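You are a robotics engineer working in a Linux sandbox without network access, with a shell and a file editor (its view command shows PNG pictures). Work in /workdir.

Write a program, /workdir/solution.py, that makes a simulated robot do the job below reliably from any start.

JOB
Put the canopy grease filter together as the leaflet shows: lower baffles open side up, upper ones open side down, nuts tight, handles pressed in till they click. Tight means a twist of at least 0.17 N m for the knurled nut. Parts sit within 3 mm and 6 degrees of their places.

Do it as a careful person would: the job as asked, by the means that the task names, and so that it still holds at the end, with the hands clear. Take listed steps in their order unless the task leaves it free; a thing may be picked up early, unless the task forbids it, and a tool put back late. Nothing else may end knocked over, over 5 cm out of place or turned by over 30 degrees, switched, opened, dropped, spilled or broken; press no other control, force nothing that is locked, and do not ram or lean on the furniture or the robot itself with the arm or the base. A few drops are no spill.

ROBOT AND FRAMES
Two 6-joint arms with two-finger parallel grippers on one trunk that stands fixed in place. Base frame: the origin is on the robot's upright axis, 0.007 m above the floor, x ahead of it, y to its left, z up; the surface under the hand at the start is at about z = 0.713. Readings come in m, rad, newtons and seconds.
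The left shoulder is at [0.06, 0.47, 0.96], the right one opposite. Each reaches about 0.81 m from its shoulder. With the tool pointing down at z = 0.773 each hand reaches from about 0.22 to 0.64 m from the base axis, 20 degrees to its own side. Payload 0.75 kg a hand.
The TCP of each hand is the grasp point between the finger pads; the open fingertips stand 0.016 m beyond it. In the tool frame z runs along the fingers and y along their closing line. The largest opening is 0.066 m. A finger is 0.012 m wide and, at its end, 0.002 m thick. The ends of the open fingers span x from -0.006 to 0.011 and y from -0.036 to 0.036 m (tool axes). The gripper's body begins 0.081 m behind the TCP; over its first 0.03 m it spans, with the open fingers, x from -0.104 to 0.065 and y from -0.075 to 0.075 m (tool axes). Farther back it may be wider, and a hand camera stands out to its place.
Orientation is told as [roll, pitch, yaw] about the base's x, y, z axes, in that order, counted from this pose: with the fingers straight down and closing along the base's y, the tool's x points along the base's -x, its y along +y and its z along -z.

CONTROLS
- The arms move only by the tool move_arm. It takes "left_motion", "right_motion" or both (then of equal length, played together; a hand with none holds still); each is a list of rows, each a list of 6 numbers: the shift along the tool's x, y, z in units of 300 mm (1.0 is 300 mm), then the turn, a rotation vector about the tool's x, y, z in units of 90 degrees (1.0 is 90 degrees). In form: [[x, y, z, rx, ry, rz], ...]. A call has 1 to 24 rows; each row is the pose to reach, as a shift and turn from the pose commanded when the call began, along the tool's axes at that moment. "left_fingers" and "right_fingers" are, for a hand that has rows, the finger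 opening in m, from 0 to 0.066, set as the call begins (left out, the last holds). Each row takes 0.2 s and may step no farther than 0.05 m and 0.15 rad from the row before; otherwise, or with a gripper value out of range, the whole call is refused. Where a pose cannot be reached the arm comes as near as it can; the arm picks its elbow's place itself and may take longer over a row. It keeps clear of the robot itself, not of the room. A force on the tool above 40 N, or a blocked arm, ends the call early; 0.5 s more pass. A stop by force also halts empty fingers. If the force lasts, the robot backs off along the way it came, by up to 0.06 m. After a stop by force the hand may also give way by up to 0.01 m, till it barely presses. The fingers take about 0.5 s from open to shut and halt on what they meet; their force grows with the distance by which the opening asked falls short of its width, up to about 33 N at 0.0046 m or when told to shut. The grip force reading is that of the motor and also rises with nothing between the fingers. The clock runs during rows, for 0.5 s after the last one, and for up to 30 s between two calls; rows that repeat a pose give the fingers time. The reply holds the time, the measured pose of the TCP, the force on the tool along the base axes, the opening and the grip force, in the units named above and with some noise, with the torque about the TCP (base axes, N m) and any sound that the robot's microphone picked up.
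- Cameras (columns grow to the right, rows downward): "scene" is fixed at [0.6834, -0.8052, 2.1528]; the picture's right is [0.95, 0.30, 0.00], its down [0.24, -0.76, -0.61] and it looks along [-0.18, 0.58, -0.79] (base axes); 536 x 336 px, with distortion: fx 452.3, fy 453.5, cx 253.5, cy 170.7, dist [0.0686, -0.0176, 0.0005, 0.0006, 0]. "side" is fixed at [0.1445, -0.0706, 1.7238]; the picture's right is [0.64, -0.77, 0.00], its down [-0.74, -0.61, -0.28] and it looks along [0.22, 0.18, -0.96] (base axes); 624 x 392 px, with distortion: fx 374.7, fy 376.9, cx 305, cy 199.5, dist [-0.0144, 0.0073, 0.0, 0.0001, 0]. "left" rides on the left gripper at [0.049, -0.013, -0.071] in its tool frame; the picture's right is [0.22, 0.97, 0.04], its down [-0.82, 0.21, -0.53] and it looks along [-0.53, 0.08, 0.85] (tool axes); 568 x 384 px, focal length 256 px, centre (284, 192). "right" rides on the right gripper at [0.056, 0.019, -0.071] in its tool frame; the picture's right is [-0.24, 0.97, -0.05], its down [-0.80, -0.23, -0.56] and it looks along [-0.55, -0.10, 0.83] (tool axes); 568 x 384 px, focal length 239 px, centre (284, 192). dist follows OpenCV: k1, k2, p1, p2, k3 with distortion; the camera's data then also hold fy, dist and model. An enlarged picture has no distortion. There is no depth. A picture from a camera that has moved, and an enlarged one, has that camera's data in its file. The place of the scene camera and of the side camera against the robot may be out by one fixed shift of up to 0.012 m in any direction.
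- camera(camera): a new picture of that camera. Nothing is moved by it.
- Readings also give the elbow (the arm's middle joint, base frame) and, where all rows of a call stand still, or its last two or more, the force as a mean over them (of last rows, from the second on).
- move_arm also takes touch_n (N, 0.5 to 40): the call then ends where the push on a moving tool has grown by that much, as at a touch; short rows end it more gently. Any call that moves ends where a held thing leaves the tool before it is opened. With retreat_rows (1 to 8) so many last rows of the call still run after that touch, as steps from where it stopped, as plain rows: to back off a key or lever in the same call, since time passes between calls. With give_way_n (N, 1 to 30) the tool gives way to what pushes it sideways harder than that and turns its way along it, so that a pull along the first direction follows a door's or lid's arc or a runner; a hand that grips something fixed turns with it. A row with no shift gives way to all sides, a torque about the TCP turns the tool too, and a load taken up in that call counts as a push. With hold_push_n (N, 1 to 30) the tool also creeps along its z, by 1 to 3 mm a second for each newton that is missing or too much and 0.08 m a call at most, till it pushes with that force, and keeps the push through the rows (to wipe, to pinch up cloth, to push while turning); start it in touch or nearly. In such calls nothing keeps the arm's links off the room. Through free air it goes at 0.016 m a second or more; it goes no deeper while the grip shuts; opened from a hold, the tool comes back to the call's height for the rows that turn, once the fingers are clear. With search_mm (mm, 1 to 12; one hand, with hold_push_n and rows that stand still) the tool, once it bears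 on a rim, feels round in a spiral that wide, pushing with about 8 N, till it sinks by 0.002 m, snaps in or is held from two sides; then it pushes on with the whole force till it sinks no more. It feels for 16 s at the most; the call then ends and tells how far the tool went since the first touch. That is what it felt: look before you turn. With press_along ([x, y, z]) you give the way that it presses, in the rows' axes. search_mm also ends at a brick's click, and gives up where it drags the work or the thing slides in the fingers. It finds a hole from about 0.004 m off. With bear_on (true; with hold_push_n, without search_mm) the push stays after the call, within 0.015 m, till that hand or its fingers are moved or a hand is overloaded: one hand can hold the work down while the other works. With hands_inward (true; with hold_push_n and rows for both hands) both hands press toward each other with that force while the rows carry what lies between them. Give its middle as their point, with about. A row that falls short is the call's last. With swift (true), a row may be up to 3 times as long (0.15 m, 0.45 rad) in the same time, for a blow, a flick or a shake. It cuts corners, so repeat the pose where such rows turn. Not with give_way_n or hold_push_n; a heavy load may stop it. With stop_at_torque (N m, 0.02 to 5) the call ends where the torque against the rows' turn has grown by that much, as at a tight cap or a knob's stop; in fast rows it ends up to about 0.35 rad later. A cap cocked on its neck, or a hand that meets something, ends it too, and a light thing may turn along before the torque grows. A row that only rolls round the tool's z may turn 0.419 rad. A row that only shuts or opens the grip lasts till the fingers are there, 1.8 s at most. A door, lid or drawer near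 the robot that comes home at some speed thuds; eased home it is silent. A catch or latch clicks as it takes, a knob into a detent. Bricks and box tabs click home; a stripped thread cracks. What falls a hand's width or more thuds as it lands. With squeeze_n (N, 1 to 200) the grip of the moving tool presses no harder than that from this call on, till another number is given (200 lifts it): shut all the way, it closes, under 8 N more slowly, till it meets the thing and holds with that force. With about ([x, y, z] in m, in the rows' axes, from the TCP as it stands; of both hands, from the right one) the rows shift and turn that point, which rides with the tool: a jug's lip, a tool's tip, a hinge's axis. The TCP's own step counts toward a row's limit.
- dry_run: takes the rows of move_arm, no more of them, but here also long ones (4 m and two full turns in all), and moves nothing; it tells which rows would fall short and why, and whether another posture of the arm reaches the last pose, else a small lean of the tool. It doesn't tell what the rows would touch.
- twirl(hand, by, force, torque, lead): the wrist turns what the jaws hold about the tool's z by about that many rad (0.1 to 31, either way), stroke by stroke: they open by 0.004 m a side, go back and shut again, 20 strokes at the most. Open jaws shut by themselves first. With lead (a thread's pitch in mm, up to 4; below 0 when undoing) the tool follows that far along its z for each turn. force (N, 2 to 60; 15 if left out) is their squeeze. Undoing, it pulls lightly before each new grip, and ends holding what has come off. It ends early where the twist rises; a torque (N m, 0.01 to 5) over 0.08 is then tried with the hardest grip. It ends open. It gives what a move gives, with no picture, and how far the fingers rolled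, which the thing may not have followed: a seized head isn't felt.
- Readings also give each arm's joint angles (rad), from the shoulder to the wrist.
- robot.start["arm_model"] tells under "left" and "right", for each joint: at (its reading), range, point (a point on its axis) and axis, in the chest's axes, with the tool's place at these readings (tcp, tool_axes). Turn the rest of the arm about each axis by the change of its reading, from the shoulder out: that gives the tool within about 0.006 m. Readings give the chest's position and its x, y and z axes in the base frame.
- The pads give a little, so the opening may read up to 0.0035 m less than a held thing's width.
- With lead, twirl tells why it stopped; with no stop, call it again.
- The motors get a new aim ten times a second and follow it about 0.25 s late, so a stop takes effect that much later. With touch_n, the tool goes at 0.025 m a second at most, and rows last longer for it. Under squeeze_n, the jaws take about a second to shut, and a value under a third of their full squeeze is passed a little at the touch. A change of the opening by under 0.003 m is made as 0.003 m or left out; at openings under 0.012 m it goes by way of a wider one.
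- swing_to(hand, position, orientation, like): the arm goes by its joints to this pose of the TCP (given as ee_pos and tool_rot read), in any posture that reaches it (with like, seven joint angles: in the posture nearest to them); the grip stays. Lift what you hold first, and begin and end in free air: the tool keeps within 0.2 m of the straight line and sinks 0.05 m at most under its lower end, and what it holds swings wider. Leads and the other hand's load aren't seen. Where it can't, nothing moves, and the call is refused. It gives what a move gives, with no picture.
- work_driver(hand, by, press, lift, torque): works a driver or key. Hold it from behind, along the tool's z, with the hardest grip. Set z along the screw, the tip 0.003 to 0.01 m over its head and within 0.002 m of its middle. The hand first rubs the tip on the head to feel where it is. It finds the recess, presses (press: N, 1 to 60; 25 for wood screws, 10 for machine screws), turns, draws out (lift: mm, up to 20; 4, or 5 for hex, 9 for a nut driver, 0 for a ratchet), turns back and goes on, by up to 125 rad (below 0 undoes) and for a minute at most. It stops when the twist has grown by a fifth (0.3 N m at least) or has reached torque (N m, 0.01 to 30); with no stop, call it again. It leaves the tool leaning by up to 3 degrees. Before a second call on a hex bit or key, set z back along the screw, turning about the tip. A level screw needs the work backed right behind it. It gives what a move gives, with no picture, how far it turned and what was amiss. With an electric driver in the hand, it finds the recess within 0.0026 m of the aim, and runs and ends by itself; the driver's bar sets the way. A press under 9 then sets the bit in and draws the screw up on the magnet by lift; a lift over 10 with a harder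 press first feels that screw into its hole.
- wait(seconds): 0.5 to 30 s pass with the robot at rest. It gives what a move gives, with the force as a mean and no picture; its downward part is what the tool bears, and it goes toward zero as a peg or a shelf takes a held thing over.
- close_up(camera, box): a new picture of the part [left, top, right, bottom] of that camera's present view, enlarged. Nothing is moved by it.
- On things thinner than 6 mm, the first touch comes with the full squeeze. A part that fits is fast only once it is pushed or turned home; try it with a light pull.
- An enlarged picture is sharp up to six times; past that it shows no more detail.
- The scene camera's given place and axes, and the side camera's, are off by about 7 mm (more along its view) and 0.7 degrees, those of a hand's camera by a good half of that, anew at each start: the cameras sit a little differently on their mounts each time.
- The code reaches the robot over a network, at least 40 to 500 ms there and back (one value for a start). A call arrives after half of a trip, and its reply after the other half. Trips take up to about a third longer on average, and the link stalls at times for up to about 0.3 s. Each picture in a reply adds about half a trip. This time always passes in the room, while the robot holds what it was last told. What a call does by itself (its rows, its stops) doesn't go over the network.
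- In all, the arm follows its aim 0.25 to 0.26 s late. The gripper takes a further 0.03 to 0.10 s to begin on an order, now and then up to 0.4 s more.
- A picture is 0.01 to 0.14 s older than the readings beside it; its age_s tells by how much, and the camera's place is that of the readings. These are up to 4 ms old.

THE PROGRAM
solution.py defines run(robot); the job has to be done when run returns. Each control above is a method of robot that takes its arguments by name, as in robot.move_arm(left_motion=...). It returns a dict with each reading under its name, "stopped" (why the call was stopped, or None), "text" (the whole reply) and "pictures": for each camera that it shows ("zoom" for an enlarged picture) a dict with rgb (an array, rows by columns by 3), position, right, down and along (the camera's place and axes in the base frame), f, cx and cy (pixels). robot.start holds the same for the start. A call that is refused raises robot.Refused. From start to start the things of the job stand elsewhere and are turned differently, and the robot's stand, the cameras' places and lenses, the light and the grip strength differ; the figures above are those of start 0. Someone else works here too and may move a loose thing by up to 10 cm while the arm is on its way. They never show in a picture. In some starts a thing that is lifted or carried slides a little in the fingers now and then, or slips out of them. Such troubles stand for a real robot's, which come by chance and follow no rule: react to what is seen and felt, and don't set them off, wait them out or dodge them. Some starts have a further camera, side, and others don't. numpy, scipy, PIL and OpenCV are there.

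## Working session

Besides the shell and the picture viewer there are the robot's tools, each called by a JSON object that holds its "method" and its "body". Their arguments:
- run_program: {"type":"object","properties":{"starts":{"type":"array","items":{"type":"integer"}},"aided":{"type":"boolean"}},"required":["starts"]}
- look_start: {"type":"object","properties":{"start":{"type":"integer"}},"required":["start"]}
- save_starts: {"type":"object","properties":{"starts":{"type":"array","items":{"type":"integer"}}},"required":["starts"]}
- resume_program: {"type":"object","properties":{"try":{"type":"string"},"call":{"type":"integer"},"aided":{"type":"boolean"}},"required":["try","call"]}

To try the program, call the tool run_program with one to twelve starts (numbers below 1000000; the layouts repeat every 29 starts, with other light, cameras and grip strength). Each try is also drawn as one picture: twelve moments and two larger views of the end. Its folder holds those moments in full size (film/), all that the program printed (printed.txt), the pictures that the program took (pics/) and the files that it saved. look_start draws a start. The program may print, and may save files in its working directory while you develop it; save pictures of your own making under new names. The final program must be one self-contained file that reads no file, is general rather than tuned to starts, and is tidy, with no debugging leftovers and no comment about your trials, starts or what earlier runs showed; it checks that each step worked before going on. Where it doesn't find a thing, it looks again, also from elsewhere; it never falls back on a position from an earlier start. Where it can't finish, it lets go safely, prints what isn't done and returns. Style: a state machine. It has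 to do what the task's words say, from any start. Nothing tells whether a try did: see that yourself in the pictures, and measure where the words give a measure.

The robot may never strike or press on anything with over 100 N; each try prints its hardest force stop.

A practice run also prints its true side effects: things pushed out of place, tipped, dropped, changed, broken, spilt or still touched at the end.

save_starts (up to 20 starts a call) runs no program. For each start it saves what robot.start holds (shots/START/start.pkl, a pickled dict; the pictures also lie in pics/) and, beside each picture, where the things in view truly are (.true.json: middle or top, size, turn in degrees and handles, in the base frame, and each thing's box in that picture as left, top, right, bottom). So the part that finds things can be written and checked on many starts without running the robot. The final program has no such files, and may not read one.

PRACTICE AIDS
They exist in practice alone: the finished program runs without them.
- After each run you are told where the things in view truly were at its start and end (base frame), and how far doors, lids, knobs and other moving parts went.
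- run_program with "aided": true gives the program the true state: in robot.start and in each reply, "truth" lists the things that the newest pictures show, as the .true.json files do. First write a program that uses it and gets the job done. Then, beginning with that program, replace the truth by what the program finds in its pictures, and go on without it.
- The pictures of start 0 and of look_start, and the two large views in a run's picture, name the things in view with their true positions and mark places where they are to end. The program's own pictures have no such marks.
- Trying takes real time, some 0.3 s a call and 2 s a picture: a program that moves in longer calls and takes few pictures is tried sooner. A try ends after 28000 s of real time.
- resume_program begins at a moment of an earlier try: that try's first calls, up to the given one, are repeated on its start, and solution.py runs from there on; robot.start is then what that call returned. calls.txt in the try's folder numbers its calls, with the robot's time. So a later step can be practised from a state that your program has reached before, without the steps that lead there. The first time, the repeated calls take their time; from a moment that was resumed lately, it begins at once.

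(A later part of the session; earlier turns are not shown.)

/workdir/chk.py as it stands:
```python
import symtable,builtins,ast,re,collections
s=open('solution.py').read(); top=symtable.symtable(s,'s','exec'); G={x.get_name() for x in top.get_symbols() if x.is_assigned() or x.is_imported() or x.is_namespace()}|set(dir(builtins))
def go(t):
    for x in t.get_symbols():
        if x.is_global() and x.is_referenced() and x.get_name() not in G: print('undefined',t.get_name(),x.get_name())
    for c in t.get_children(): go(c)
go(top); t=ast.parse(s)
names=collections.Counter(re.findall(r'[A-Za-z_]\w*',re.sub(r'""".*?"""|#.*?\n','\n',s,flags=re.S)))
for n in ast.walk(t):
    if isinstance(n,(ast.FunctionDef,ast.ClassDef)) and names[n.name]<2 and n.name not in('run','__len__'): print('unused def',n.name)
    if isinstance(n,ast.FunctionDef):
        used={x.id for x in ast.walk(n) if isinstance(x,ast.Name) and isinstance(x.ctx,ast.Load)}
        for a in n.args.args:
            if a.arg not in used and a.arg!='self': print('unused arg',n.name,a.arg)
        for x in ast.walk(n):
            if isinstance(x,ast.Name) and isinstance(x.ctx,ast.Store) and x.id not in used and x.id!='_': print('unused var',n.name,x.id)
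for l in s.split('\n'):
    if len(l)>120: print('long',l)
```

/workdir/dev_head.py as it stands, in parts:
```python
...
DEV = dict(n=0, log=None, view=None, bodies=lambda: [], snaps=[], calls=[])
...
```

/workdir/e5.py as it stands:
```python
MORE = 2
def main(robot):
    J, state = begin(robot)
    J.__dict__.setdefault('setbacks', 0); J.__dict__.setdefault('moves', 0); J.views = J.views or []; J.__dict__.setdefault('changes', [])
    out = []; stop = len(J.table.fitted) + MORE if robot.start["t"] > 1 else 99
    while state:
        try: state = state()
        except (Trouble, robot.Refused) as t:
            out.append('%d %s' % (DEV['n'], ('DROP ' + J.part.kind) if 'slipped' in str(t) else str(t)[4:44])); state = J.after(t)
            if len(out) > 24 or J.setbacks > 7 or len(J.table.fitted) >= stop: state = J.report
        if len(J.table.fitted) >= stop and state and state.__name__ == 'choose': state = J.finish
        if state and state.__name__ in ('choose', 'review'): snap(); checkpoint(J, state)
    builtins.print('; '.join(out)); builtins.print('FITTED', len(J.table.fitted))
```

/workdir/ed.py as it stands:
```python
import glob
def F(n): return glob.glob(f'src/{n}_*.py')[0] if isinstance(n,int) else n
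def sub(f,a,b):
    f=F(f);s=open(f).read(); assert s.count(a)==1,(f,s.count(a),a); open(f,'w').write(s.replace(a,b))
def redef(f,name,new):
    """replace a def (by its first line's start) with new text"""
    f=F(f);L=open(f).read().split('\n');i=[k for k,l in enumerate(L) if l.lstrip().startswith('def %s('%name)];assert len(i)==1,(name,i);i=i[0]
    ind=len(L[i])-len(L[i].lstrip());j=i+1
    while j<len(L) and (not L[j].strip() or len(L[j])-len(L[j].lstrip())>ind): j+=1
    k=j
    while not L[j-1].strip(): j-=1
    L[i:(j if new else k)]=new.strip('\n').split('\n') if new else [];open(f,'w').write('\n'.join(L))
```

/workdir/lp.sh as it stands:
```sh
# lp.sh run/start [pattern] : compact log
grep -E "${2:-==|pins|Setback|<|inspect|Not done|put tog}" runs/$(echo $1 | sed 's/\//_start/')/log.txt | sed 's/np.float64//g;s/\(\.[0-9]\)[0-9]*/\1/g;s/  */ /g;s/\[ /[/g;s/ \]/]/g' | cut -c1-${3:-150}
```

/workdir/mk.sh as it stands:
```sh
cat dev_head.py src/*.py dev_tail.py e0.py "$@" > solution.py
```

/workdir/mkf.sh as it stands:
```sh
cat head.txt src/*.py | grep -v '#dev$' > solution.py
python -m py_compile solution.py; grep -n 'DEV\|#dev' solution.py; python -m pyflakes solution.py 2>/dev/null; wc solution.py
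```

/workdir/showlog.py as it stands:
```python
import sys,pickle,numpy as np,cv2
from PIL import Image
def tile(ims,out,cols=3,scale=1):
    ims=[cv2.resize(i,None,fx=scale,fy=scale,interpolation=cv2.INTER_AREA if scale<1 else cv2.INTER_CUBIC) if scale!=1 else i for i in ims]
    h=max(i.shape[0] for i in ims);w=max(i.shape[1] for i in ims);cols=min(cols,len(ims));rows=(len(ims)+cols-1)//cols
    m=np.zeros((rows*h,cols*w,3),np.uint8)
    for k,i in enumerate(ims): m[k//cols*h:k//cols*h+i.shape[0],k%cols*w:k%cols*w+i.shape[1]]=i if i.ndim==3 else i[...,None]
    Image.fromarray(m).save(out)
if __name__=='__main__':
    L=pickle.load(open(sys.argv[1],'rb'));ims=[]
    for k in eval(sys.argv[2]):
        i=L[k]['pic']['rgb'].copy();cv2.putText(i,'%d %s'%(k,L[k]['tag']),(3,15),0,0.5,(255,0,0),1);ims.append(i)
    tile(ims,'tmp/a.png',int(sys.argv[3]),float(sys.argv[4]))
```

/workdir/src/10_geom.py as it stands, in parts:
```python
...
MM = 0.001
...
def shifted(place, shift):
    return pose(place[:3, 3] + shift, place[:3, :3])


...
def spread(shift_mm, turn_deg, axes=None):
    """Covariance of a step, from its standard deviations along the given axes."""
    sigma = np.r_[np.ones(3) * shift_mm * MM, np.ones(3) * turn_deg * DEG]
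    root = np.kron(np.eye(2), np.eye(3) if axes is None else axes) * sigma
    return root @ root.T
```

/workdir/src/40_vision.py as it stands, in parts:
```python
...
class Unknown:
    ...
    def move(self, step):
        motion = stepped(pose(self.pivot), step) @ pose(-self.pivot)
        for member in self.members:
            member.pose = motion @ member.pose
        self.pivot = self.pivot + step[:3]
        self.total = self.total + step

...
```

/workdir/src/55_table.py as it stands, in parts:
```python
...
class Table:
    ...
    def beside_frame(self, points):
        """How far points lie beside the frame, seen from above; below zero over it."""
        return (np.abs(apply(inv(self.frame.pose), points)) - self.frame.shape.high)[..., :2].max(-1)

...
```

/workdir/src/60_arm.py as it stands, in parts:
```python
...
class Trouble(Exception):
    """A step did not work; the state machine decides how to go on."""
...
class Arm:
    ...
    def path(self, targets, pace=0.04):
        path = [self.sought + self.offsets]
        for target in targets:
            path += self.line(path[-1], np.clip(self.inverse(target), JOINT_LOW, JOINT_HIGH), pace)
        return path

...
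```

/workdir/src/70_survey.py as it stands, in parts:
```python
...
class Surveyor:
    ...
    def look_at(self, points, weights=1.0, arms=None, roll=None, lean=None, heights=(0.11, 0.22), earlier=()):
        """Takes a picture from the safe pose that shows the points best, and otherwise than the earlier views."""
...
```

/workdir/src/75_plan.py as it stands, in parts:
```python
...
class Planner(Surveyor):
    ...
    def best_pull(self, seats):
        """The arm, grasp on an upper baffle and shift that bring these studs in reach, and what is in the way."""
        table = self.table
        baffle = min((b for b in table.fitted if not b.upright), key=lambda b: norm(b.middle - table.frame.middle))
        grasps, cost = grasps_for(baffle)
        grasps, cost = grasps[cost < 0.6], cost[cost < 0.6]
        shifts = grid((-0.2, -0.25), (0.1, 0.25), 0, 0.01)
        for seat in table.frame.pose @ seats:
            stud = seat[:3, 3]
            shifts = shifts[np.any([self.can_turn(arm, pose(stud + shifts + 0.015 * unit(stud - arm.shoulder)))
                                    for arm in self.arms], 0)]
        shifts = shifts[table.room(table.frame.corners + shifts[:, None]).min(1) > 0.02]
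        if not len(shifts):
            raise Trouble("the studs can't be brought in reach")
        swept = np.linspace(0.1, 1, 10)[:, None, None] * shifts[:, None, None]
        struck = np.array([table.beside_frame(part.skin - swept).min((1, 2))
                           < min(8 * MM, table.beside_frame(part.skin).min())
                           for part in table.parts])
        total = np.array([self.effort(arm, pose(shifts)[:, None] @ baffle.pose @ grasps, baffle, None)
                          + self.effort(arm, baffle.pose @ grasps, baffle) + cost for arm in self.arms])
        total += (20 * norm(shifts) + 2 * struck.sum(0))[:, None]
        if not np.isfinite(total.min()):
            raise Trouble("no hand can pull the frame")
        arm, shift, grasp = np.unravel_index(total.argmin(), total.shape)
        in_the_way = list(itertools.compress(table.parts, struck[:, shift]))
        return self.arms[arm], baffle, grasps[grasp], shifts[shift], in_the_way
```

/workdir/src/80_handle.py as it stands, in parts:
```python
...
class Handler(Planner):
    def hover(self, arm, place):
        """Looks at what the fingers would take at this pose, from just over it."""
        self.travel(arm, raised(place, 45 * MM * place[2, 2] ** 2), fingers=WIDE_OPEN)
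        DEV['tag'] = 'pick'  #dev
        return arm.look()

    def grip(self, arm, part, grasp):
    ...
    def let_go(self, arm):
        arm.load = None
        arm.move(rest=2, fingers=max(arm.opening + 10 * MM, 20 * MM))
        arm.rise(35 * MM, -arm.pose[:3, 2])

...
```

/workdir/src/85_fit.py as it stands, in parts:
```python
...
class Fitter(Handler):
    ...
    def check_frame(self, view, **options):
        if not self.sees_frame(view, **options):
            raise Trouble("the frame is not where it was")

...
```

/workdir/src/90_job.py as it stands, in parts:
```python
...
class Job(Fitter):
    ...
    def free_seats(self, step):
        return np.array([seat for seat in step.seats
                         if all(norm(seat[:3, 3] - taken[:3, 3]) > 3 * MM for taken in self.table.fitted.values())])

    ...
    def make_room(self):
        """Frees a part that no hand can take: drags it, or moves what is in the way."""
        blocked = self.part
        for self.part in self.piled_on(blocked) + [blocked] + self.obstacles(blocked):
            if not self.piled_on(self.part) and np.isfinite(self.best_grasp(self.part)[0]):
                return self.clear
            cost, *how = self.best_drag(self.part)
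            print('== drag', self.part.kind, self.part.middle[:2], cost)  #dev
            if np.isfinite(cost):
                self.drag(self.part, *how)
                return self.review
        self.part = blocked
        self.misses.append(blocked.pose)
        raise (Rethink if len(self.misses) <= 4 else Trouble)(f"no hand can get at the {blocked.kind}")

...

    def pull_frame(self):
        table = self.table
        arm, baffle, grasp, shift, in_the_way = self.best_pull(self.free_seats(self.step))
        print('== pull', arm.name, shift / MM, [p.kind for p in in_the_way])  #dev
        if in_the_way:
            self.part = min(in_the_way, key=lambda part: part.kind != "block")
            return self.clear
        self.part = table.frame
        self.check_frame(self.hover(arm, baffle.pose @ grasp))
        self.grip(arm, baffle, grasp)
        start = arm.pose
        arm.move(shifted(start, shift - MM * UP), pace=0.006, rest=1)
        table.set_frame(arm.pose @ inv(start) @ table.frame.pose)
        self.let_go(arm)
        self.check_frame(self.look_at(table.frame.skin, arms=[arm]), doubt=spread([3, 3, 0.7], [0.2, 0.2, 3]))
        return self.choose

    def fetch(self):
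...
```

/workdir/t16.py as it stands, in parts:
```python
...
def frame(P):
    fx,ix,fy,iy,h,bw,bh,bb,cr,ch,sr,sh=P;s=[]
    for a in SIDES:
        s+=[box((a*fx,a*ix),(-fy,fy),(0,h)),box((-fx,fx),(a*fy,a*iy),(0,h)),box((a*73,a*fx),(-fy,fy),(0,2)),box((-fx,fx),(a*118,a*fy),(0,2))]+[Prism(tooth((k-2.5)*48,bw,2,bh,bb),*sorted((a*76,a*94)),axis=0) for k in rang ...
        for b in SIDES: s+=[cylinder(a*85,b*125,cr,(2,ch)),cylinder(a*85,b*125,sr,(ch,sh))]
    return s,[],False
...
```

```bash
cd /workdir && cat > /tmp/e.py <<'E'
import sys; sys.path.insert(0,'.')
from ed import *
sub(75,'''        struck = np.array([table.beside_frame(part.skin - swept).min((1, 2))
                           < min(8 * MM, table.beside_frame(part.skin).min())
                           for part in table.parts])
''','''        beside = [part for part in table.parts if table.beside_frame(part.middle) > 0]
        struck = np.reshape([table.beside_frame(part.skin - swept).min((1, 2))
                             < min(8 * MM, table.beside_frame(part.skin).min()) for part in beside], (-1, len(shifts)))
''')
sub(75,"itertools.compress(table.parts, struck","itertools.compress(beside, struck")
sub(90,'''        self.check_frame(self.look_at(table.frame.skin, arms=[arm]), doubt=spread([3, 3, 0.7], [0.2, 0.2, 3]))
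        return self.choose
''','''        return self.review
''')
sub(90,'''    def pull_frame(self):
''','''    def pull_frame(self):
        """Slides the frame, by an upper baffle, till the hands reach the studs that are left."""
''')
E
python /tmp/e.py; sh mkf.sh; python chk.py
cat > e17.py <<'E'
MORE = 1
_fasten = Job.fasten
def fasten(self):
    if DEV.get('done'): return _fasten(self)
    DEV['done'] = 1
    arm, table = self.arm, self.table
    self.let_go(arm)
    _, baffle, grasp, _, _ = self.best_pull(self.free_seats(self.step))
    self.check_frame(self.hover(arm, baffle.pose @ grasp)); self.grip(arm, baffle, grasp)
    arm.move(shifted(arm.pose, np.array([26, -18, -1]) * MM), pace=0.006, rest=1)
    raise Trouble("the frame is not where it was")
Job.fasten = fasten
E
sh mk.sh e5.py e17.py; echo /workdir/runs/068_start205/ck/883.pkl > resume.txt
```

```text
  2861  17758 147687 solution.py
```

{"method": "resume_program", "body": {"try": "068_start205", "call": 883}}

```text
start 205: the program ran to its end; ended at 1969 s after 165 calls; force stops 0; side effects: none; picture: runs/070_start205/film.png
truly, at the start (base frame, m): 
truly, at the end (base frame, m): filter frame middle [0.409, 0.215, 0.736], turned -91.0 degrees; baffle middle [0.409, 0.166, 0.721], turned -91.0 degrees; baffle middle [0.409, 0.262, 0.721], turned -90.0 degrees; baffle middle [0.411, 0.31, 0.721], turned 90.0 degrees; baffle middle [0.409, 0.118, 0.721], turned 89.0 degrees; baffle middle [0.41, 0.214, 0.721], turned -91.0 degrees; baffle middle [0.409, 0.238, 0.74], turned 90.0 degrees; baffle middle [0.411, 0.285, 0.74], turned 89.0 degrees; baffle middle [0.409, 0.142, 0.74], turned 89.0 degrees; baffle middle [0.41, 0.19, 0.74], turned 90.0 degrees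; spacer comb middle [0.494, 0.213, 0.738], turned -91.0 degrees; clamp bar middle [0.494, 0.214, 0.751], turned -91.0 degrees; spacer comb middle [0.325, 0.215, 0.738], turned -91.0 degrees; clamp bar middle [0.325, 0.216, 0.751], turned -91.0 degrees; filter handle middle [0.519, 0.402, 0.716], turned 16.0 degrees; filter handle middle [0.628, 0.182, 0.733], turned 78.0 degrees
53 frame is not where it was
FITTED 17
calls 165 real 533 cpu 19
```

```bash
cd /workdir; sh lp.sh 070/205 '==|Setback|follow|review|found|tight|loose|<|Error|take'
```

```text
0 == fetch nuts 0.0 left [0.5 0.3] [-3.5 0. 3.] [0. 0. -1.]
9 take left nut room 15.8 (2, array([0.5, 0.2])) (2, array([0.5, 0.5])) w 22.7 4.7 [0.2 -0.2 0.4 -0. -0.2 0.1]
52 take left baffle room 12.5 (0, array([1.0, 0.1])) (0, array([1.0, 0.4])) w 29.4 4.4 [-0.7 0. 0.3 -0.3 -0. 0.1]
53 Setback: the frame is not where it was
66 review 0.0 5
66 follow 0.6 [21.4 -15.0 -0.8 -0.4 -0.0 -0.2]
66 found nut [514.9 78.1 56.5] -2 [0.0 -0.0 1.]
66 == pull left [-25. 15. 0.] []
75 take left baffle room 12.5 (0, array([1.6, 1.5])) (2, array([0.8, 1.3])) w 29.4 -1.0 [-0.6 0.2 -1.0 0.2 0.1 -0.3]
89 review 0.0 5
89 follow 0.6 [-0.1 1.2 -0.9 0.0 -0.0 -0.3]
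89 found nut [492.8 90.1 54.7] 0 [0. -0. 1.]
98 take left nut room 10.6 (1, array([0.7, 0.0])) (2, array([0.9, 0.3])) w 22.7 -1.0 [0.4 0.0 0.2 0.1 -0.2 0.3]
148 < move_arm stopped in row 14 (left hand): the torque grew by the amount asked; the com 
161 tight [0.0 0.0 0.1 0.1 0.2 0.2 0.2 0.2 0.3] 0.0 0.0
```

```bash
cd /workdir && ls && sh mkf.sh && python chk.py && wc -l solution.py && ls runs | tail
```

```text
__pycache__
chk.py
dev_head.py
dev_tail.py
dims.pkl
e0.py
e10.py
e11.py
e12.py
e13.py
e14.py
e15.py
e16.py
e17.py
e3.py
e4.py
e5.py
e6.py
e7.py
e8.py
e9.py
ed.py
fitdims.py
g.sh
head.txt
lb.sh
lg.sh
lib0.py
lp.sh
mk.sh
mkf.sh
mkx.sh
mont.py
old
pics
pv.py
resume.txt
runs
shots
show.py
showlog.py
solution.py
src
start0
sv.py
t13.py
t14.py
t15.py
t16.py
t17.py
t18.py
t19.py
t20.py
t21.py
t22.py
t23.py
t24.py
t25.py
t26.py
t27.py
t28.py
t29.py
t30.py
t31.py
t32.py
t33.py
t34.py
t35.py
t36.py
tmp
xarm.py
xbase.py
xcalls.py
xck.py
xcol.py
xcr.py
xcrop.py
xdims.py
xdrop.py
xdry.py
xfr.py
xh.py
xhd.py
xhf.py
xhl.py
xin.py
xkin.py
xld.py
xnd.py
xnut.py
xnut2.py
xpl.py
xplot.py
xrev.py
xsn.py
xth.py
xtxt.py
xv.py
  2861  17758 147687 solution.py
2861 solution.py
069_start214
069_start215
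069_start216
069_start217
069_start218
069_start219
069_start220
069_start221
069_start222
070_start205
```

{"method": "run_program", "body": {"starts": [223,224,225,226,227,228,229,230,231,246]}}

```text
start 223: the program ran to its end; ended at 2139 s after 1188 calls; force stops 0; side effects: none; picture: runs/071_start223/film.png
truly, at the start (base frame, m): 
truly, at the end (base frame, m): filter frame middle [0.368, 0.165, 0.753], turned -94.0 degrees; baffle middle [0.363, 0.069, 0.738], turned -93.0 degrees; baffle middle [0.366, 0.117, 0.738], turned -94.0 degrees; baffle middle [0.371, 0.212, 0.738], turned -94.0 degrees; baffle middle [0.369, 0.164, 0.738], turned -94.0 degrees; baffle middle [0.375, 0.26, 0.738], turned 86.0 degrees; baffle middle [0.369, 0.187, 0.757], turned 87.0 degrees; baffle middle [0.373, 0.235, 0.757], turned 87.0 degrees; baffle middle [0.364, 0.092, 0.757], turned 86.0 degrees; baffle middle [0.367, 0.139, 0.757], turned 87.0 degrees; spacer comb middle [0.283, 0.169, 0.755], turned -94.0 degrees; clamp bar middle [0.453, 0.158, 0.768], turned -94.0 degrees; spacer comb middle [0.453, 0.159, 0.755], turned -94.0 degrees; clamp bar middle [0.284, 0.17, 0.768], turned -94.0 degrees; filter handle middle [0.284, 0.17, 0.783], turned 86.0 degrees; filter handle middle [0.453, 0.158, 0.783], turned 87.0 degrees
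Setback: the baffle has slipped out of the fingers
Setback: the baffle is not where it was
Setback: the comb has slipped out of the fingers
Setback: the handle can't be taken that way
Setback: the handle can't be taken that way
The filter is put together.

start 224: the program ran to its end; ended at 2153 s after 1244 calls; force stops 2, the hardest at 40 N; side effects: none; picture: runs/071_start224/film.png
truly, at the start (base frame, m): 
truly, at the end (base frame, m): filter frame middle [0.396, 0.168, 0.75], turned -74.0 degrees; baffle middle [0.424, 0.076, 0.735], turned -74.0 degrees; baffle middle [0.41, 0.123, 0.735], turned -74.0 degrees; baffle middle [0.383, 0.214, 0.735], turned -74.0 degrees; baffle middle [0.396, 0.169, 0.735], turned -74.0 degrees; baffle middle [0.37, 0.26, 0.735], turned -74.0 degrees; baffle middle [0.377, 0.236, 0.754], turned 106.0 degrees; baffle middle [0.403, 0.144, 0.754], turned 107.0 degrees; baffle middle [0.39, 0.19, 0.754], turned 107.0 degrees; baffle middle [0.415, 0.098, 0.754], turned 106.0 degrees; spacer comb middle [0.478, 0.191, 0.751], turned 106.0 degrees; clamp bar middle [0.478, 0.192, 0.765], turned -74.0 degrees; spacer comb middle [0.315, 0.144, 0.751], turned -74.0 degrees; clamp bar middle [0.314, 0.144, 0.765], turned -74.0 degrees; filter handle middle [0.314, 0.144, 0.78], turned 106.0 degrees; filter handle middle [0.478, 0.192, 0.78], turned 106.0 degrees
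Setback: the baffle is not where it was
Setback: the frame is not where it was
Setback: no hand can get at the nut
Setback: no hand can get at the nut
Setback: no hand can get at the nut
Setback: no hand can get at the nut
Setback: no hand can get at the nut
Setback: no hand can get at the nut
Setback: the left arm stopped in row 13 (left hand): the force on the tool passed its limit at 40 N (the readings are from after the stop); the commanded pose is now the measured one
Setback: the left arm stopped in row 9 (left hand): the force on the tool passed its limit at 40 N (the readings are from after the stop); the commanded pose is now the measured one
Setback: the handle's pins don't find their holes
The filter is put together.

start 225: the program ran to its end; ended at 1685 s after 968 calls; force stops 0; side effects: none; picture: runs/071_start225/film.png
truly, at the start (base frame, m): 
truly, at the end (base frame, m): filter frame middle [0.344, 0.152, 0.753], turned -85.0 degrees; baffle middle [0.344, 0.152, 0.738], turned -85.0 degrees; baffle middle [0.336, 0.247, 0.738], turned 95.0 degrees; baffle middle [0.353, 0.057, 0.738], turned -85.0 degrees; baffle middle [0.34, 0.199, 0.738], turned 95.0 degrees; baffle middle [0.348, 0.104, 0.738], turned 95.0 degrees; baffle middle [0.337, 0.223, 0.757], turned 96.0 degrees; baffle middle [0.342, 0.175, 0.757], turned 95.0 degrees; baffle middle [0.346, 0.128, 0.757], turned 95.0 degrees; baffle middle [0.349, 0.08, 0.757], turned 95.0 degrees; spacer comb middle [0.259, 0.143, 0.755], turned -85.0 degrees; clamp bar middle [0.428, 0.16, 0.768], turned -85.0 degrees; spacer comb middle [0.428, 0.159, 0.755], turned -85.0 degrees; clamp bar middle [0.259, 0.143, 0.768], turned -85.0 degrees; filter handle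 middle [0.259, 0.143, 0.783], turned 95.0 degrees; filter handle middle [0.428, 0.16, 0.783], turned 95.0 degrees
Setback: the baffle is not where it was
The filter is put together.

start 226: the program ran to its end; ended at 1717 s after 1037 calls; force stops 0; side effects: none; picture: runs/071_start226/film.png
truly, at the start (base frame, m): 
truly, at the end (base frame, m): filter frame middle [0.403, 0.244, 0.75], turned -81.0 degrees; baffle middle [0.412, 0.196, 0.735], turned -81.0 degrees; baffle middle [0.403, 0.244, 0.735], turned -81.0 degrees; baffle middle [0.389, 0.338, 0.735], turned 99.0 degrees; baffle middle [0.418, 0.149, 0.735], turned -81.0 degrees; baffle middle [0.396, 0.291, 0.735], turned -81.0 degrees; baffle middle [0.392, 0.314, 0.754], turned 99.0 degrees; baffle middle [0.416, 0.172, 0.754], turned 99.0 degrees; baffle middle [0.408, 0.219, 0.754], turned 99.0 degrees; baffle middle [0.4, 0.267, 0.754], turned 99.0 degrees; spacer comb middle [0.487, 0.257, 0.751], turned 99.0 degrees; clamp bar middle [0.488, 0.257, 0.765], turned -81.0 degrees; spacer comb middle [0.32, 0.23, 0.751], turned -81.0 degrees; clamp bar middle [0.32, 0.23, 0.765], turned -81.0 degrees; filter handle middle [0.32, 0.23, 0.779], turned -81.0 degrees; filter handle middle [0.488, 0.257, 0.779], turned 99.0 degrees
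Setback: the baffle does not go in
Setback: the baffle is not where it was
The filter is put together.

start 227: the program ran to its end; ended at 1851 s after 1085 calls; force stops 0; side effects: none; picture: runs/071_start227/film.png
truly, at the start (base frame, m): 
truly, at the end (base frame, m): filter frame middle [0.41, 0.202, 0.743], turned -91.0 degrees; baffle middle [0.41, 0.106, 0.728], turned -91.0 degrees; baffle middle [0.411, 0.154, 0.728], turned -91.0 degrees; baffle middle [0.412, 0.25, 0.728], turned 89.0 degrees; baffle middle [0.411, 0.298, 0.728], turned -91.0 degrees; baffle middle [0.411, 0.202, 0.728], turned -91.0 degrees; baffle middle [0.41, 0.226, 0.747], turned 89.0 degrees; baffle middle [0.413, 0.274, 0.747], turned -91.0 degrees; baffle middle [0.41, 0.13, 0.747], turned 89.0 degrees; baffle middle [0.411, 0.178, 0.747], turned 89.0 degrees; spacer comb middle [0.496, 0.201, 0.745], turned -91.0 degrees; clamp bar middle [0.496, 0.2, 0.758], turned -91.0 degrees; spacer comb middle [0.325, 0.203, 0.745], turned -91.0 degrees; clamp bar middle [0.326, 0.204, 0.758], turned -91.0 degrees; filter handle middle [0.496, 0.2, 0.773], turned 89.0 degrees; filter handle middle [0.326, 0.204, 0.773], turned -91.0 degrees
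Setback: the baffle is not where it was
Setback: the baffle has slipped out of the fingers
Setback: the baffle has slipped out of the fingers
Setback: the baffle is not where it was
The filter is put together.

start 228: the program ran to its end; ended at 1654 s after 963 calls; force stops 0; side effects: none; picture: runs/071_start228/film.png
truly, at the start (base frame, m): 
truly, at the end (base frame, m): filter frame middle [0.371, 0.161, 0.746], turned -85.0 degrees; baffle middle [0.375, 0.113, 0.731], turned -85.0 degrees; baffle middle [0.378, 0.065, 0.731], turned 95.0 degrees; baffle middle [0.37, 0.161, 0.731], turned -85.0 degrees; baffle middle [0.363, 0.256, 0.731], turned 95.0 degrees; baffle middle [0.367, 0.208, 0.731], turned -85.0 degrees; baffle middle [0.377, 0.088, 0.75], turned 95.0 degrees; baffle middle [0.368, 0.184, 0.75], turned 95.0 degrees; baffle middle [0.364, 0.232, 0.75], turned 94.0 degrees; baffle middle [0.373, 0.136, 0.75], turned 95.0 degrees; spacer comb middle [0.286, 0.153, 0.748], turned -85.0 degrees; clamp bar middle [0.456, 0.168, 0.761], turned -85.0 degrees; spacer comb middle [0.455, 0.167, 0.748], turned -85.0 degrees; clamp bar middle [0.287, 0.154, 0.761], turned -85.0 degrees; filter handle middle [0.287, 0.154, 0.776], turned 94.0 degrees; filter handle middle [0.456, 0.168, 0.776], turned 95.0 degrees
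Setback: the baffle is not where it was
The filter is put together.

start 229: the program ran to its end; ended at 2027 s after 1083 calls; force stops 0; side effects: none; picture: runs/071_start229/film.png
truly, at the start (base frame, m): 
truly, at the end (base frame, m): filter frame middle [0.391, 0.188, 0.743], turned -98.0 degrees; baffle middle [0.385, 0.141, 0.728], turned -98.0 degrees; baffle middle [0.392, 0.188, 0.728], turned -98.0 degrees; baffle middle [0.377, 0.094, 0.728], turned 82.0 degrees; baffle middle [0.398, 0.235, 0.728], turned -98.0 degrees; baffle middle [0.404, 0.283, 0.728], turned -98.0 degrees; baffle middle [0.402, 0.26, 0.747], turned 82.0 degrees; baffle middle [0.381, 0.116, 0.747], turned 82.0 degrees; baffle middle [0.388, 0.164, 0.747], turned 82.0 degrees; baffle middle [0.395, 0.211, 0.747], turned 82.0 degrees; spacer comb middle [0.307, 0.199, 0.744], turned -98.0 degrees; clamp bar middle [0.476, 0.177, 0.758], turned -98.0 degrees; spacer comb middle [0.474, 0.177, 0.744], turned -98.0 degrees; clamp bar middle [0.307, 0.2, 0.758], turned -98.0 degrees; filter handle middle [0.307, 0.2, 0.772], turned 82.0 degrees; filter handle middle [0.476, 0.177, 0.772], turned 82.0 degrees
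Setback: the nut has slipped out of the fingers
Setback: the nut is not where it was
The filter is put together.

start 230: the program ran to its end; ended at 1841 s after 1021 calls; force stops 0; side effects: none; picture: runs/071_start230/film.png
truly, at the start (base frame, m): 
truly, at the end (base frame, m): filter frame middle [0.36, 0.177, 0.738], turned -90.0 degrees; baffle middle [0.36, 0.082, 0.723], turned -90.0 degrees; baffle middle [0.361, 0.177, 0.723], turned -90.0 degrees; baffle middle [0.36, 0.273, 0.723], turned -90.0 degrees; baffle middle [0.36, 0.225, 0.723], turned -90.0 degrees; baffle middle [0.361, 0.13, 0.723], turned 90.0 degrees; baffle middle [0.36, 0.2, 0.742], turned 90.0 degrees; baffle middle [0.36, 0.249, 0.742], turned 90.0 degrees; baffle middle [0.36, 0.154, 0.742], turned 90.0 degrees; baffle middle [0.359, 0.106, 0.742], turned 90.0 degrees; spacer comb middle [0.445, 0.177, 0.74], turned 90.0 degrees; clamp bar middle [0.445, 0.177, 0.753], turned -90.0 degrees; spacer comb middle [0.275, 0.177, 0.74], turned -90.0 degrees; clamp bar middle [0.275, 0.178, 0.753], turned -90.0 degrees; filter handle middle [0.275, 0.178, 0.768], turned -90.0 degrees; filter handle middle [0.445, 0.177, 0.768], turned 90.0 degrees
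Setback: the baffle has slipped out of the fingers
Setback: the baffle has slipped out of the fingers
Setback: the nut has slipped out of the fingers
The filter is put together.

start 231: the program ran to its end; ended at 1809 s after 1032 calls; force stops 0; side effects: none; picture: runs/071_start231/film.png
truly, at the start (base frame, m): 
truly, at the end (base frame, m): filter frame middle [0.379, 0.225, 0.739], turned -83.0 degrees; baffle middle [0.385, 0.176, 0.724], turned -83.0 degrees; baffle middle [0.379, 0.224, 0.724], turned -83.0 degrees; baffle middle [0.368, 0.32, 0.724], turned 97.0 degrees; baffle middle [0.372, 0.272, 0.724], turned -84.0 degrees; baffle middle [0.391, 0.129, 0.724], turned -83.0 degrees; baffle middle [0.369, 0.296, 0.743], turned 97.0 degrees; baffle middle [0.377, 0.247, 0.743], turned 97.0 degrees; baffle middle [0.388, 0.152, 0.743], turned 97.0 degrees; baffle middle [0.383, 0.2, 0.743], turned 97.0 degrees; spacer comb middle [0.464, 0.234, 0.741], turned 97.0 degrees; clamp bar middle [0.464, 0.235, 0.754], turned -83.0 degrees; spacer comb middle [0.295, 0.214, 0.741], turned -83.0 degrees; clamp bar middle [0.295, 0.214, 0.754], turned -83.0 degrees; filter handle middle [0.295, 0.214, 0.769], turned 97.0 degrees; filter handle middle [0.464, 0.235, 0.769], turned 97.0 degrees
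The filter is put together.

start 246: the program ran to its end; ended at 1744 s after 1091 calls; force stops 0; side effects: none; picture: runs/071_start246/film.png
truly, at the start (base frame, m): 
truly, at the end (base frame, m): filter frame middle [0.382, 0.197, 0.743], turned -91.0 degrees; baffle middle [0.381, 0.149, 0.728], turned -91.0 degrees; baffle middle [0.383, 0.245, 0.728], turned 89.0 degrees; baffle middle [0.384, 0.292, 0.728], turned -91.0 degrees; baffle middle [0.382, 0.197, 0.728], turned -92.0 degrees; baffle middle [0.38, 0.101, 0.728], turned 89.0 degrees; baffle middle [0.383, 0.22, 0.747], turned 89.0 degrees; baffle middle [0.384, 0.268, 0.747], turned 89.0 degrees; baffle middle [0.38, 0.124, 0.747], turned 89.0 degrees; baffle middle [0.38, 0.173, 0.747], turned 88.0 degrees; spacer comb middle [0.296, 0.198, 0.744], turned -91.0 degrees; clamp bar middle [0.466, 0.196, 0.758], turned -91.0 degrees; spacer comb middle [0.467, 0.195, 0.744], turned -91.0 degrees; clamp bar middle [0.297, 0.199, 0.758], turned -91.0 degrees; filter handle middle [0.297, 0.199, 0.772], turned 88.0 degrees; filter handle middle [0.466, 0.196, 0.772], turned 89.0 degrees
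Setback: the nut has slipped out of the fingers
Setback: the fingers don't get round the baffle
Setback: the baffle has slipped out of the fingers
The filter is put together.
```

View /workdir/runs/071_start224/film.png

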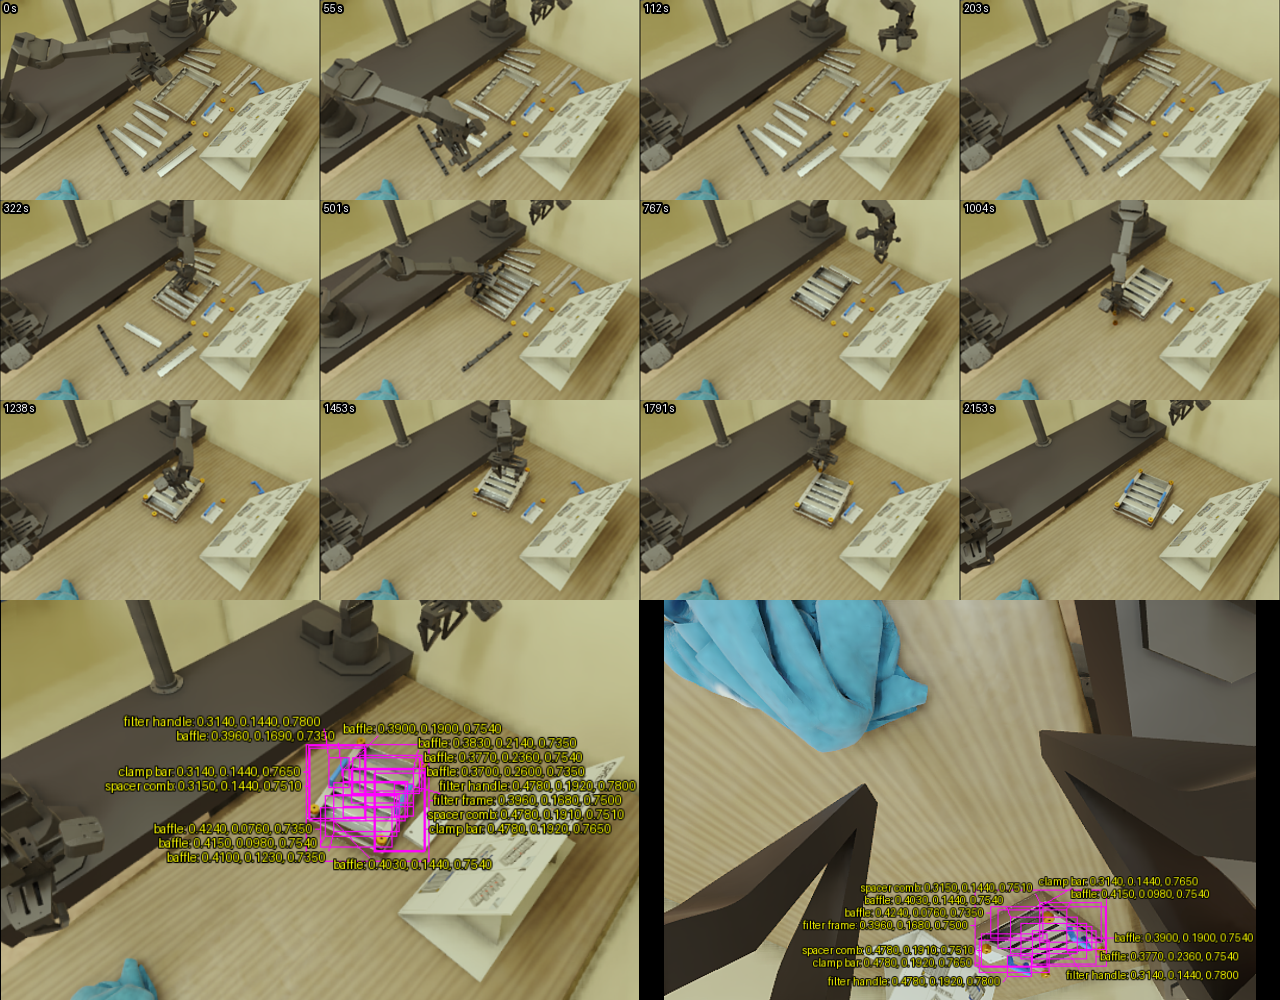

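```bash
cd /workdir && cp solution.py old/final_071.py && ls runs/071_start224 && grep -n -i -E "limit|stopp" runs/071_start224/calls.txt | cut -c1-260 | head -20; head -5 runs/071_start224/calls.txt | cut -c1-300; ls runs/071_start224/pics | wc -l
```

```text
calls.txt
film
film.png
pics
printed.txt
solution.py
1 3.2 s move_arm
2 5.2 s move_arm
3 5.3 s close_up
4 8.4 s move_arm
5 8.5 s close_up
664
```

```bash
cd /workdir && cat pv.py; ls runs/071_start224/pics | grep png | tail -70 | tr '\n' ' '; echo; tail -150 runs/071_start224/calls.txt | tr '\n' ';'
```

```text
# pv.py cols scale 069/217:a-b[:stride]
import sys,glob,cv2
from showlog import tile
ims=[]
for a in sys.argv[3:]:
    r,ns,*k=a.split(':');lo,hi=map(int,ns.split('-'))
    fs=sorted((int(f.split('/')[-1].split('_')[0]),f) for f in glob.glob('runs/%s/pics/*_zoom.png'%r.replace('/','_start')))
    for n,f in [x for x in fs if lo<=x[0]<=hi][::int(k[0]) if k else 1]:
        im=cv2.imread(f)[...,::-1].copy();cv2.putText(im,str(n),(3,25),0,0.9,(255,0,255),2);ims.append(im)
tile(ims[:30],'tmp/a.png',int(sys.argv[1]),float(sys.argv[2]))
653_zoom.png 661_zoom.png 670_zoom.png 679_zoom.png 686_zoom.png 695_zoom.png 706_zoom.png 714_zoom.png 717_zoom.png 718_zoom.png 725_zoom.png 729_zoom.png 739_zoom.png 748_zoom.png 755_zoom.png 764_zoom.png 770_zoom.png 772_zoom.png 774_zoom.png 777_zoom.png 779_zoom.png 781_zoom.png 784_zoom.png 787_zoom.png 789_zoom.png 791_zoom.png 793_zoom.png 796_zoom.png 799_zoom.png 802_zoom.png 805_zoom.png 807_zoom.png 812_zoom.png 816_zoom.png 818_zoom.png 820_zoom.png 822_zoom.png 830_zoom.png 838_zoom.png 840_zoom.png 842_zoom.png 844_zoom.png 846_zoom.png 849_zoom.png 851_zoom.png 853_zoom.png 855_zoom.png 857_zoom.png 861_zoom.png 863_zoom.png 866_zoom.png 868_zoom.png 870_zoom.png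 872_zoom.png 875_zoom.png 884_zoom.png 891_zoom.png 902_zoom.png 919_zoom.png 927_zoom.png 930_zoom.png 931_zoom.png 938_zoom.png 942_zoom.png 949_zoom.png 958_zoom.png 965_zoom.png 973_zoom.png 980_zoom.png 987_zoom.png 
1095 1933.2 s move_arm;1096 1933.3 s close_up;1097 1933.7 s close_up;1098 1935.5 s move_arm;1099 1936.5 s move_arm;1100 1937.4 s move_arm;1101 1939.0 s move_arm;1102 1939.1 s close_up;1103 1939.5 s close_up;1104 1945.2 s move_arm;1105 1945.3 s close_up;1106 1945.7 s close_up;1107 1947.5 s move_arm;1108 1948.5 s move_arm;1109 1949.5 s move_arm;1110 1951.3 s move_arm;1111 1951.4 s close_up;1112 1951.8 s close_up;1113 1957.6 s move_arm;1114 1957.7 s close_up;1115 1958.0 s close_up;1116 1959.8 s move_arm;1117 1960.9 s move_arm;1118 1961.9 s move_arm;1119 1963.5 s move_arm;1120 1963.5 s close_up;1121 1963.9 s close_up;1122 1969.6 s move_arm;1123 1969.7 s close_up;1124 1970.0 s close_up;1125 1971.8 s move_arm;1126 1972.8 s move_arm;1127 1973.8 s move_arm;1128 1975.5 s move_arm;1129 1975.6 s close_up;1130 1976.0 s close_up;1131 1981.8 s move_arm;1132 1981.9 s close_up;1133 1982.2 s close_up;1134 1984.0 s move_arm;1135 1984.9 s move_arm;1136 1985.9 s move_arm;1137 1987.5 s move_arm;1138 1987.6 s close_up;1139 1987.9 s close_up;1140 1993.7 s move_arm;1141 1993.8 s close_up;1142 1994.2 s close_up;1143 1995.9 s move_arm;1144 2000.8 s move_arm;1145 2000.9 s close_up;1146 2002.0 s move_arm;1147 2003.4 s move_arm;1148 2005.0 s move_arm;1149 2006.5 s move_arm;1150 2010.4 s move_arm;1151 2010.4 s close_up;1152 2012.5 s move_arm;1153 2012.6 s close_up;1154 2016.6 s move_arm;1155 2016.7 s close_up;1156 2020.6 s move_arm;1157 2020.6 s close_up;1158 2024.7 s move_arm;1159 2024.8 s close_up;1160 2029.0 s move_arm;1161 2029.1 s close_up;1162 2030.4 s move_arm;1163 2031.4 s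 move_arm;1164 2032.8 s move_arm;1165 2033.7 s move_arm;1166 2035.1 s move_arm;1167 2035.2 s close_up;1168 2040.1 s move_arm;1169 2040.2 s close_up;1170 2040.5 s close_up;1171 2042.0 s move_arm;1172 2043.0 s move_arm;1173 2044.0 s move_arm;1174 2045.5 s move_arm;1175 2045.6 s close_up;1176 2046.0 s close_up;1177 2051.7 s move_arm;1178 2051.8 s close_up;1179 2052.2 s close_up;1180 2054.6 s move_arm;1181 2056.2 s move_arm;1182 2060.2 s move_arm;1183 2060.3 s close_up;1184 2062.9 s move_arm;1185 2063.0 s close_up;1186 2068.7 s move_arm;1187 2068.7 s close_up;1188 2074.1 s move_arm;1189 2074.1 s close_up;1190 2075.6 s move_arm;1191 2076.6 s move_arm;1192 2078.2 s move_arm;1193 2079.2 s move_arm;1194 2080.1 s move_arm;1195 2081.1 s move_arm;1196 2082.1 s move_arm;1197 2083.3 s move_arm;1198 2084.5 s move_arm;1199 2085.7 s move_arm;1200 2086.4 s move_arm;1201 2088.0 s move_arm;1202 2089.6 s move_arm;1203 2095.1 s move_arm;1204 2096.9 s move_arm;1205 2096.9 s close_up;1206 2098.4 s move_arm;1207 2099.4 s move_arm;1208 2100.4 s move_arm;1209 2102.0 s move_arm;1210 2103.0 s move_arm;1211 2103.9 s move_arm;1212 2105.3 s move_arm;1213 2105.4 s close_up;1214 2108.1 s move_arm;1215 2108.2 s close_up;1216 2109.9 s move_arm;1217 2110.0 s close_up;1218 2111.7 s move_arm;1219 2112.7 s move_arm;1220 2113.7 s move_arm;1221 2115.0 s move_arm;1222 2115.1 s close_up;1223 2115.5 s close_up;1224 2121.4 s move_arm;1225 2121.5 s close_up;1226 2121.8 s close_up;1227 2123.5 s move_arm;1228 2124.7 s move_arm;1229 2125.9 s move_arm;1230 2126.7 s move_arm;1231 2128.3 s move_arm;1232 2129.9 s move_arm;1233 2132.3 s move_arm;1234 2132.4 s close_up;1235 2134.8 s move_arm;1236 2134.9 s close_up;1237 2140.8 s move_arm;1238 2142.0 s move_arm;1239 2142.1 s close_up;1240 2144.6 s move_arm;1241 2144.7 s close_up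;1242 2147.9 s move_arm;1243 2148.0 s close_up;1244 2152.8 s move_arm;
```

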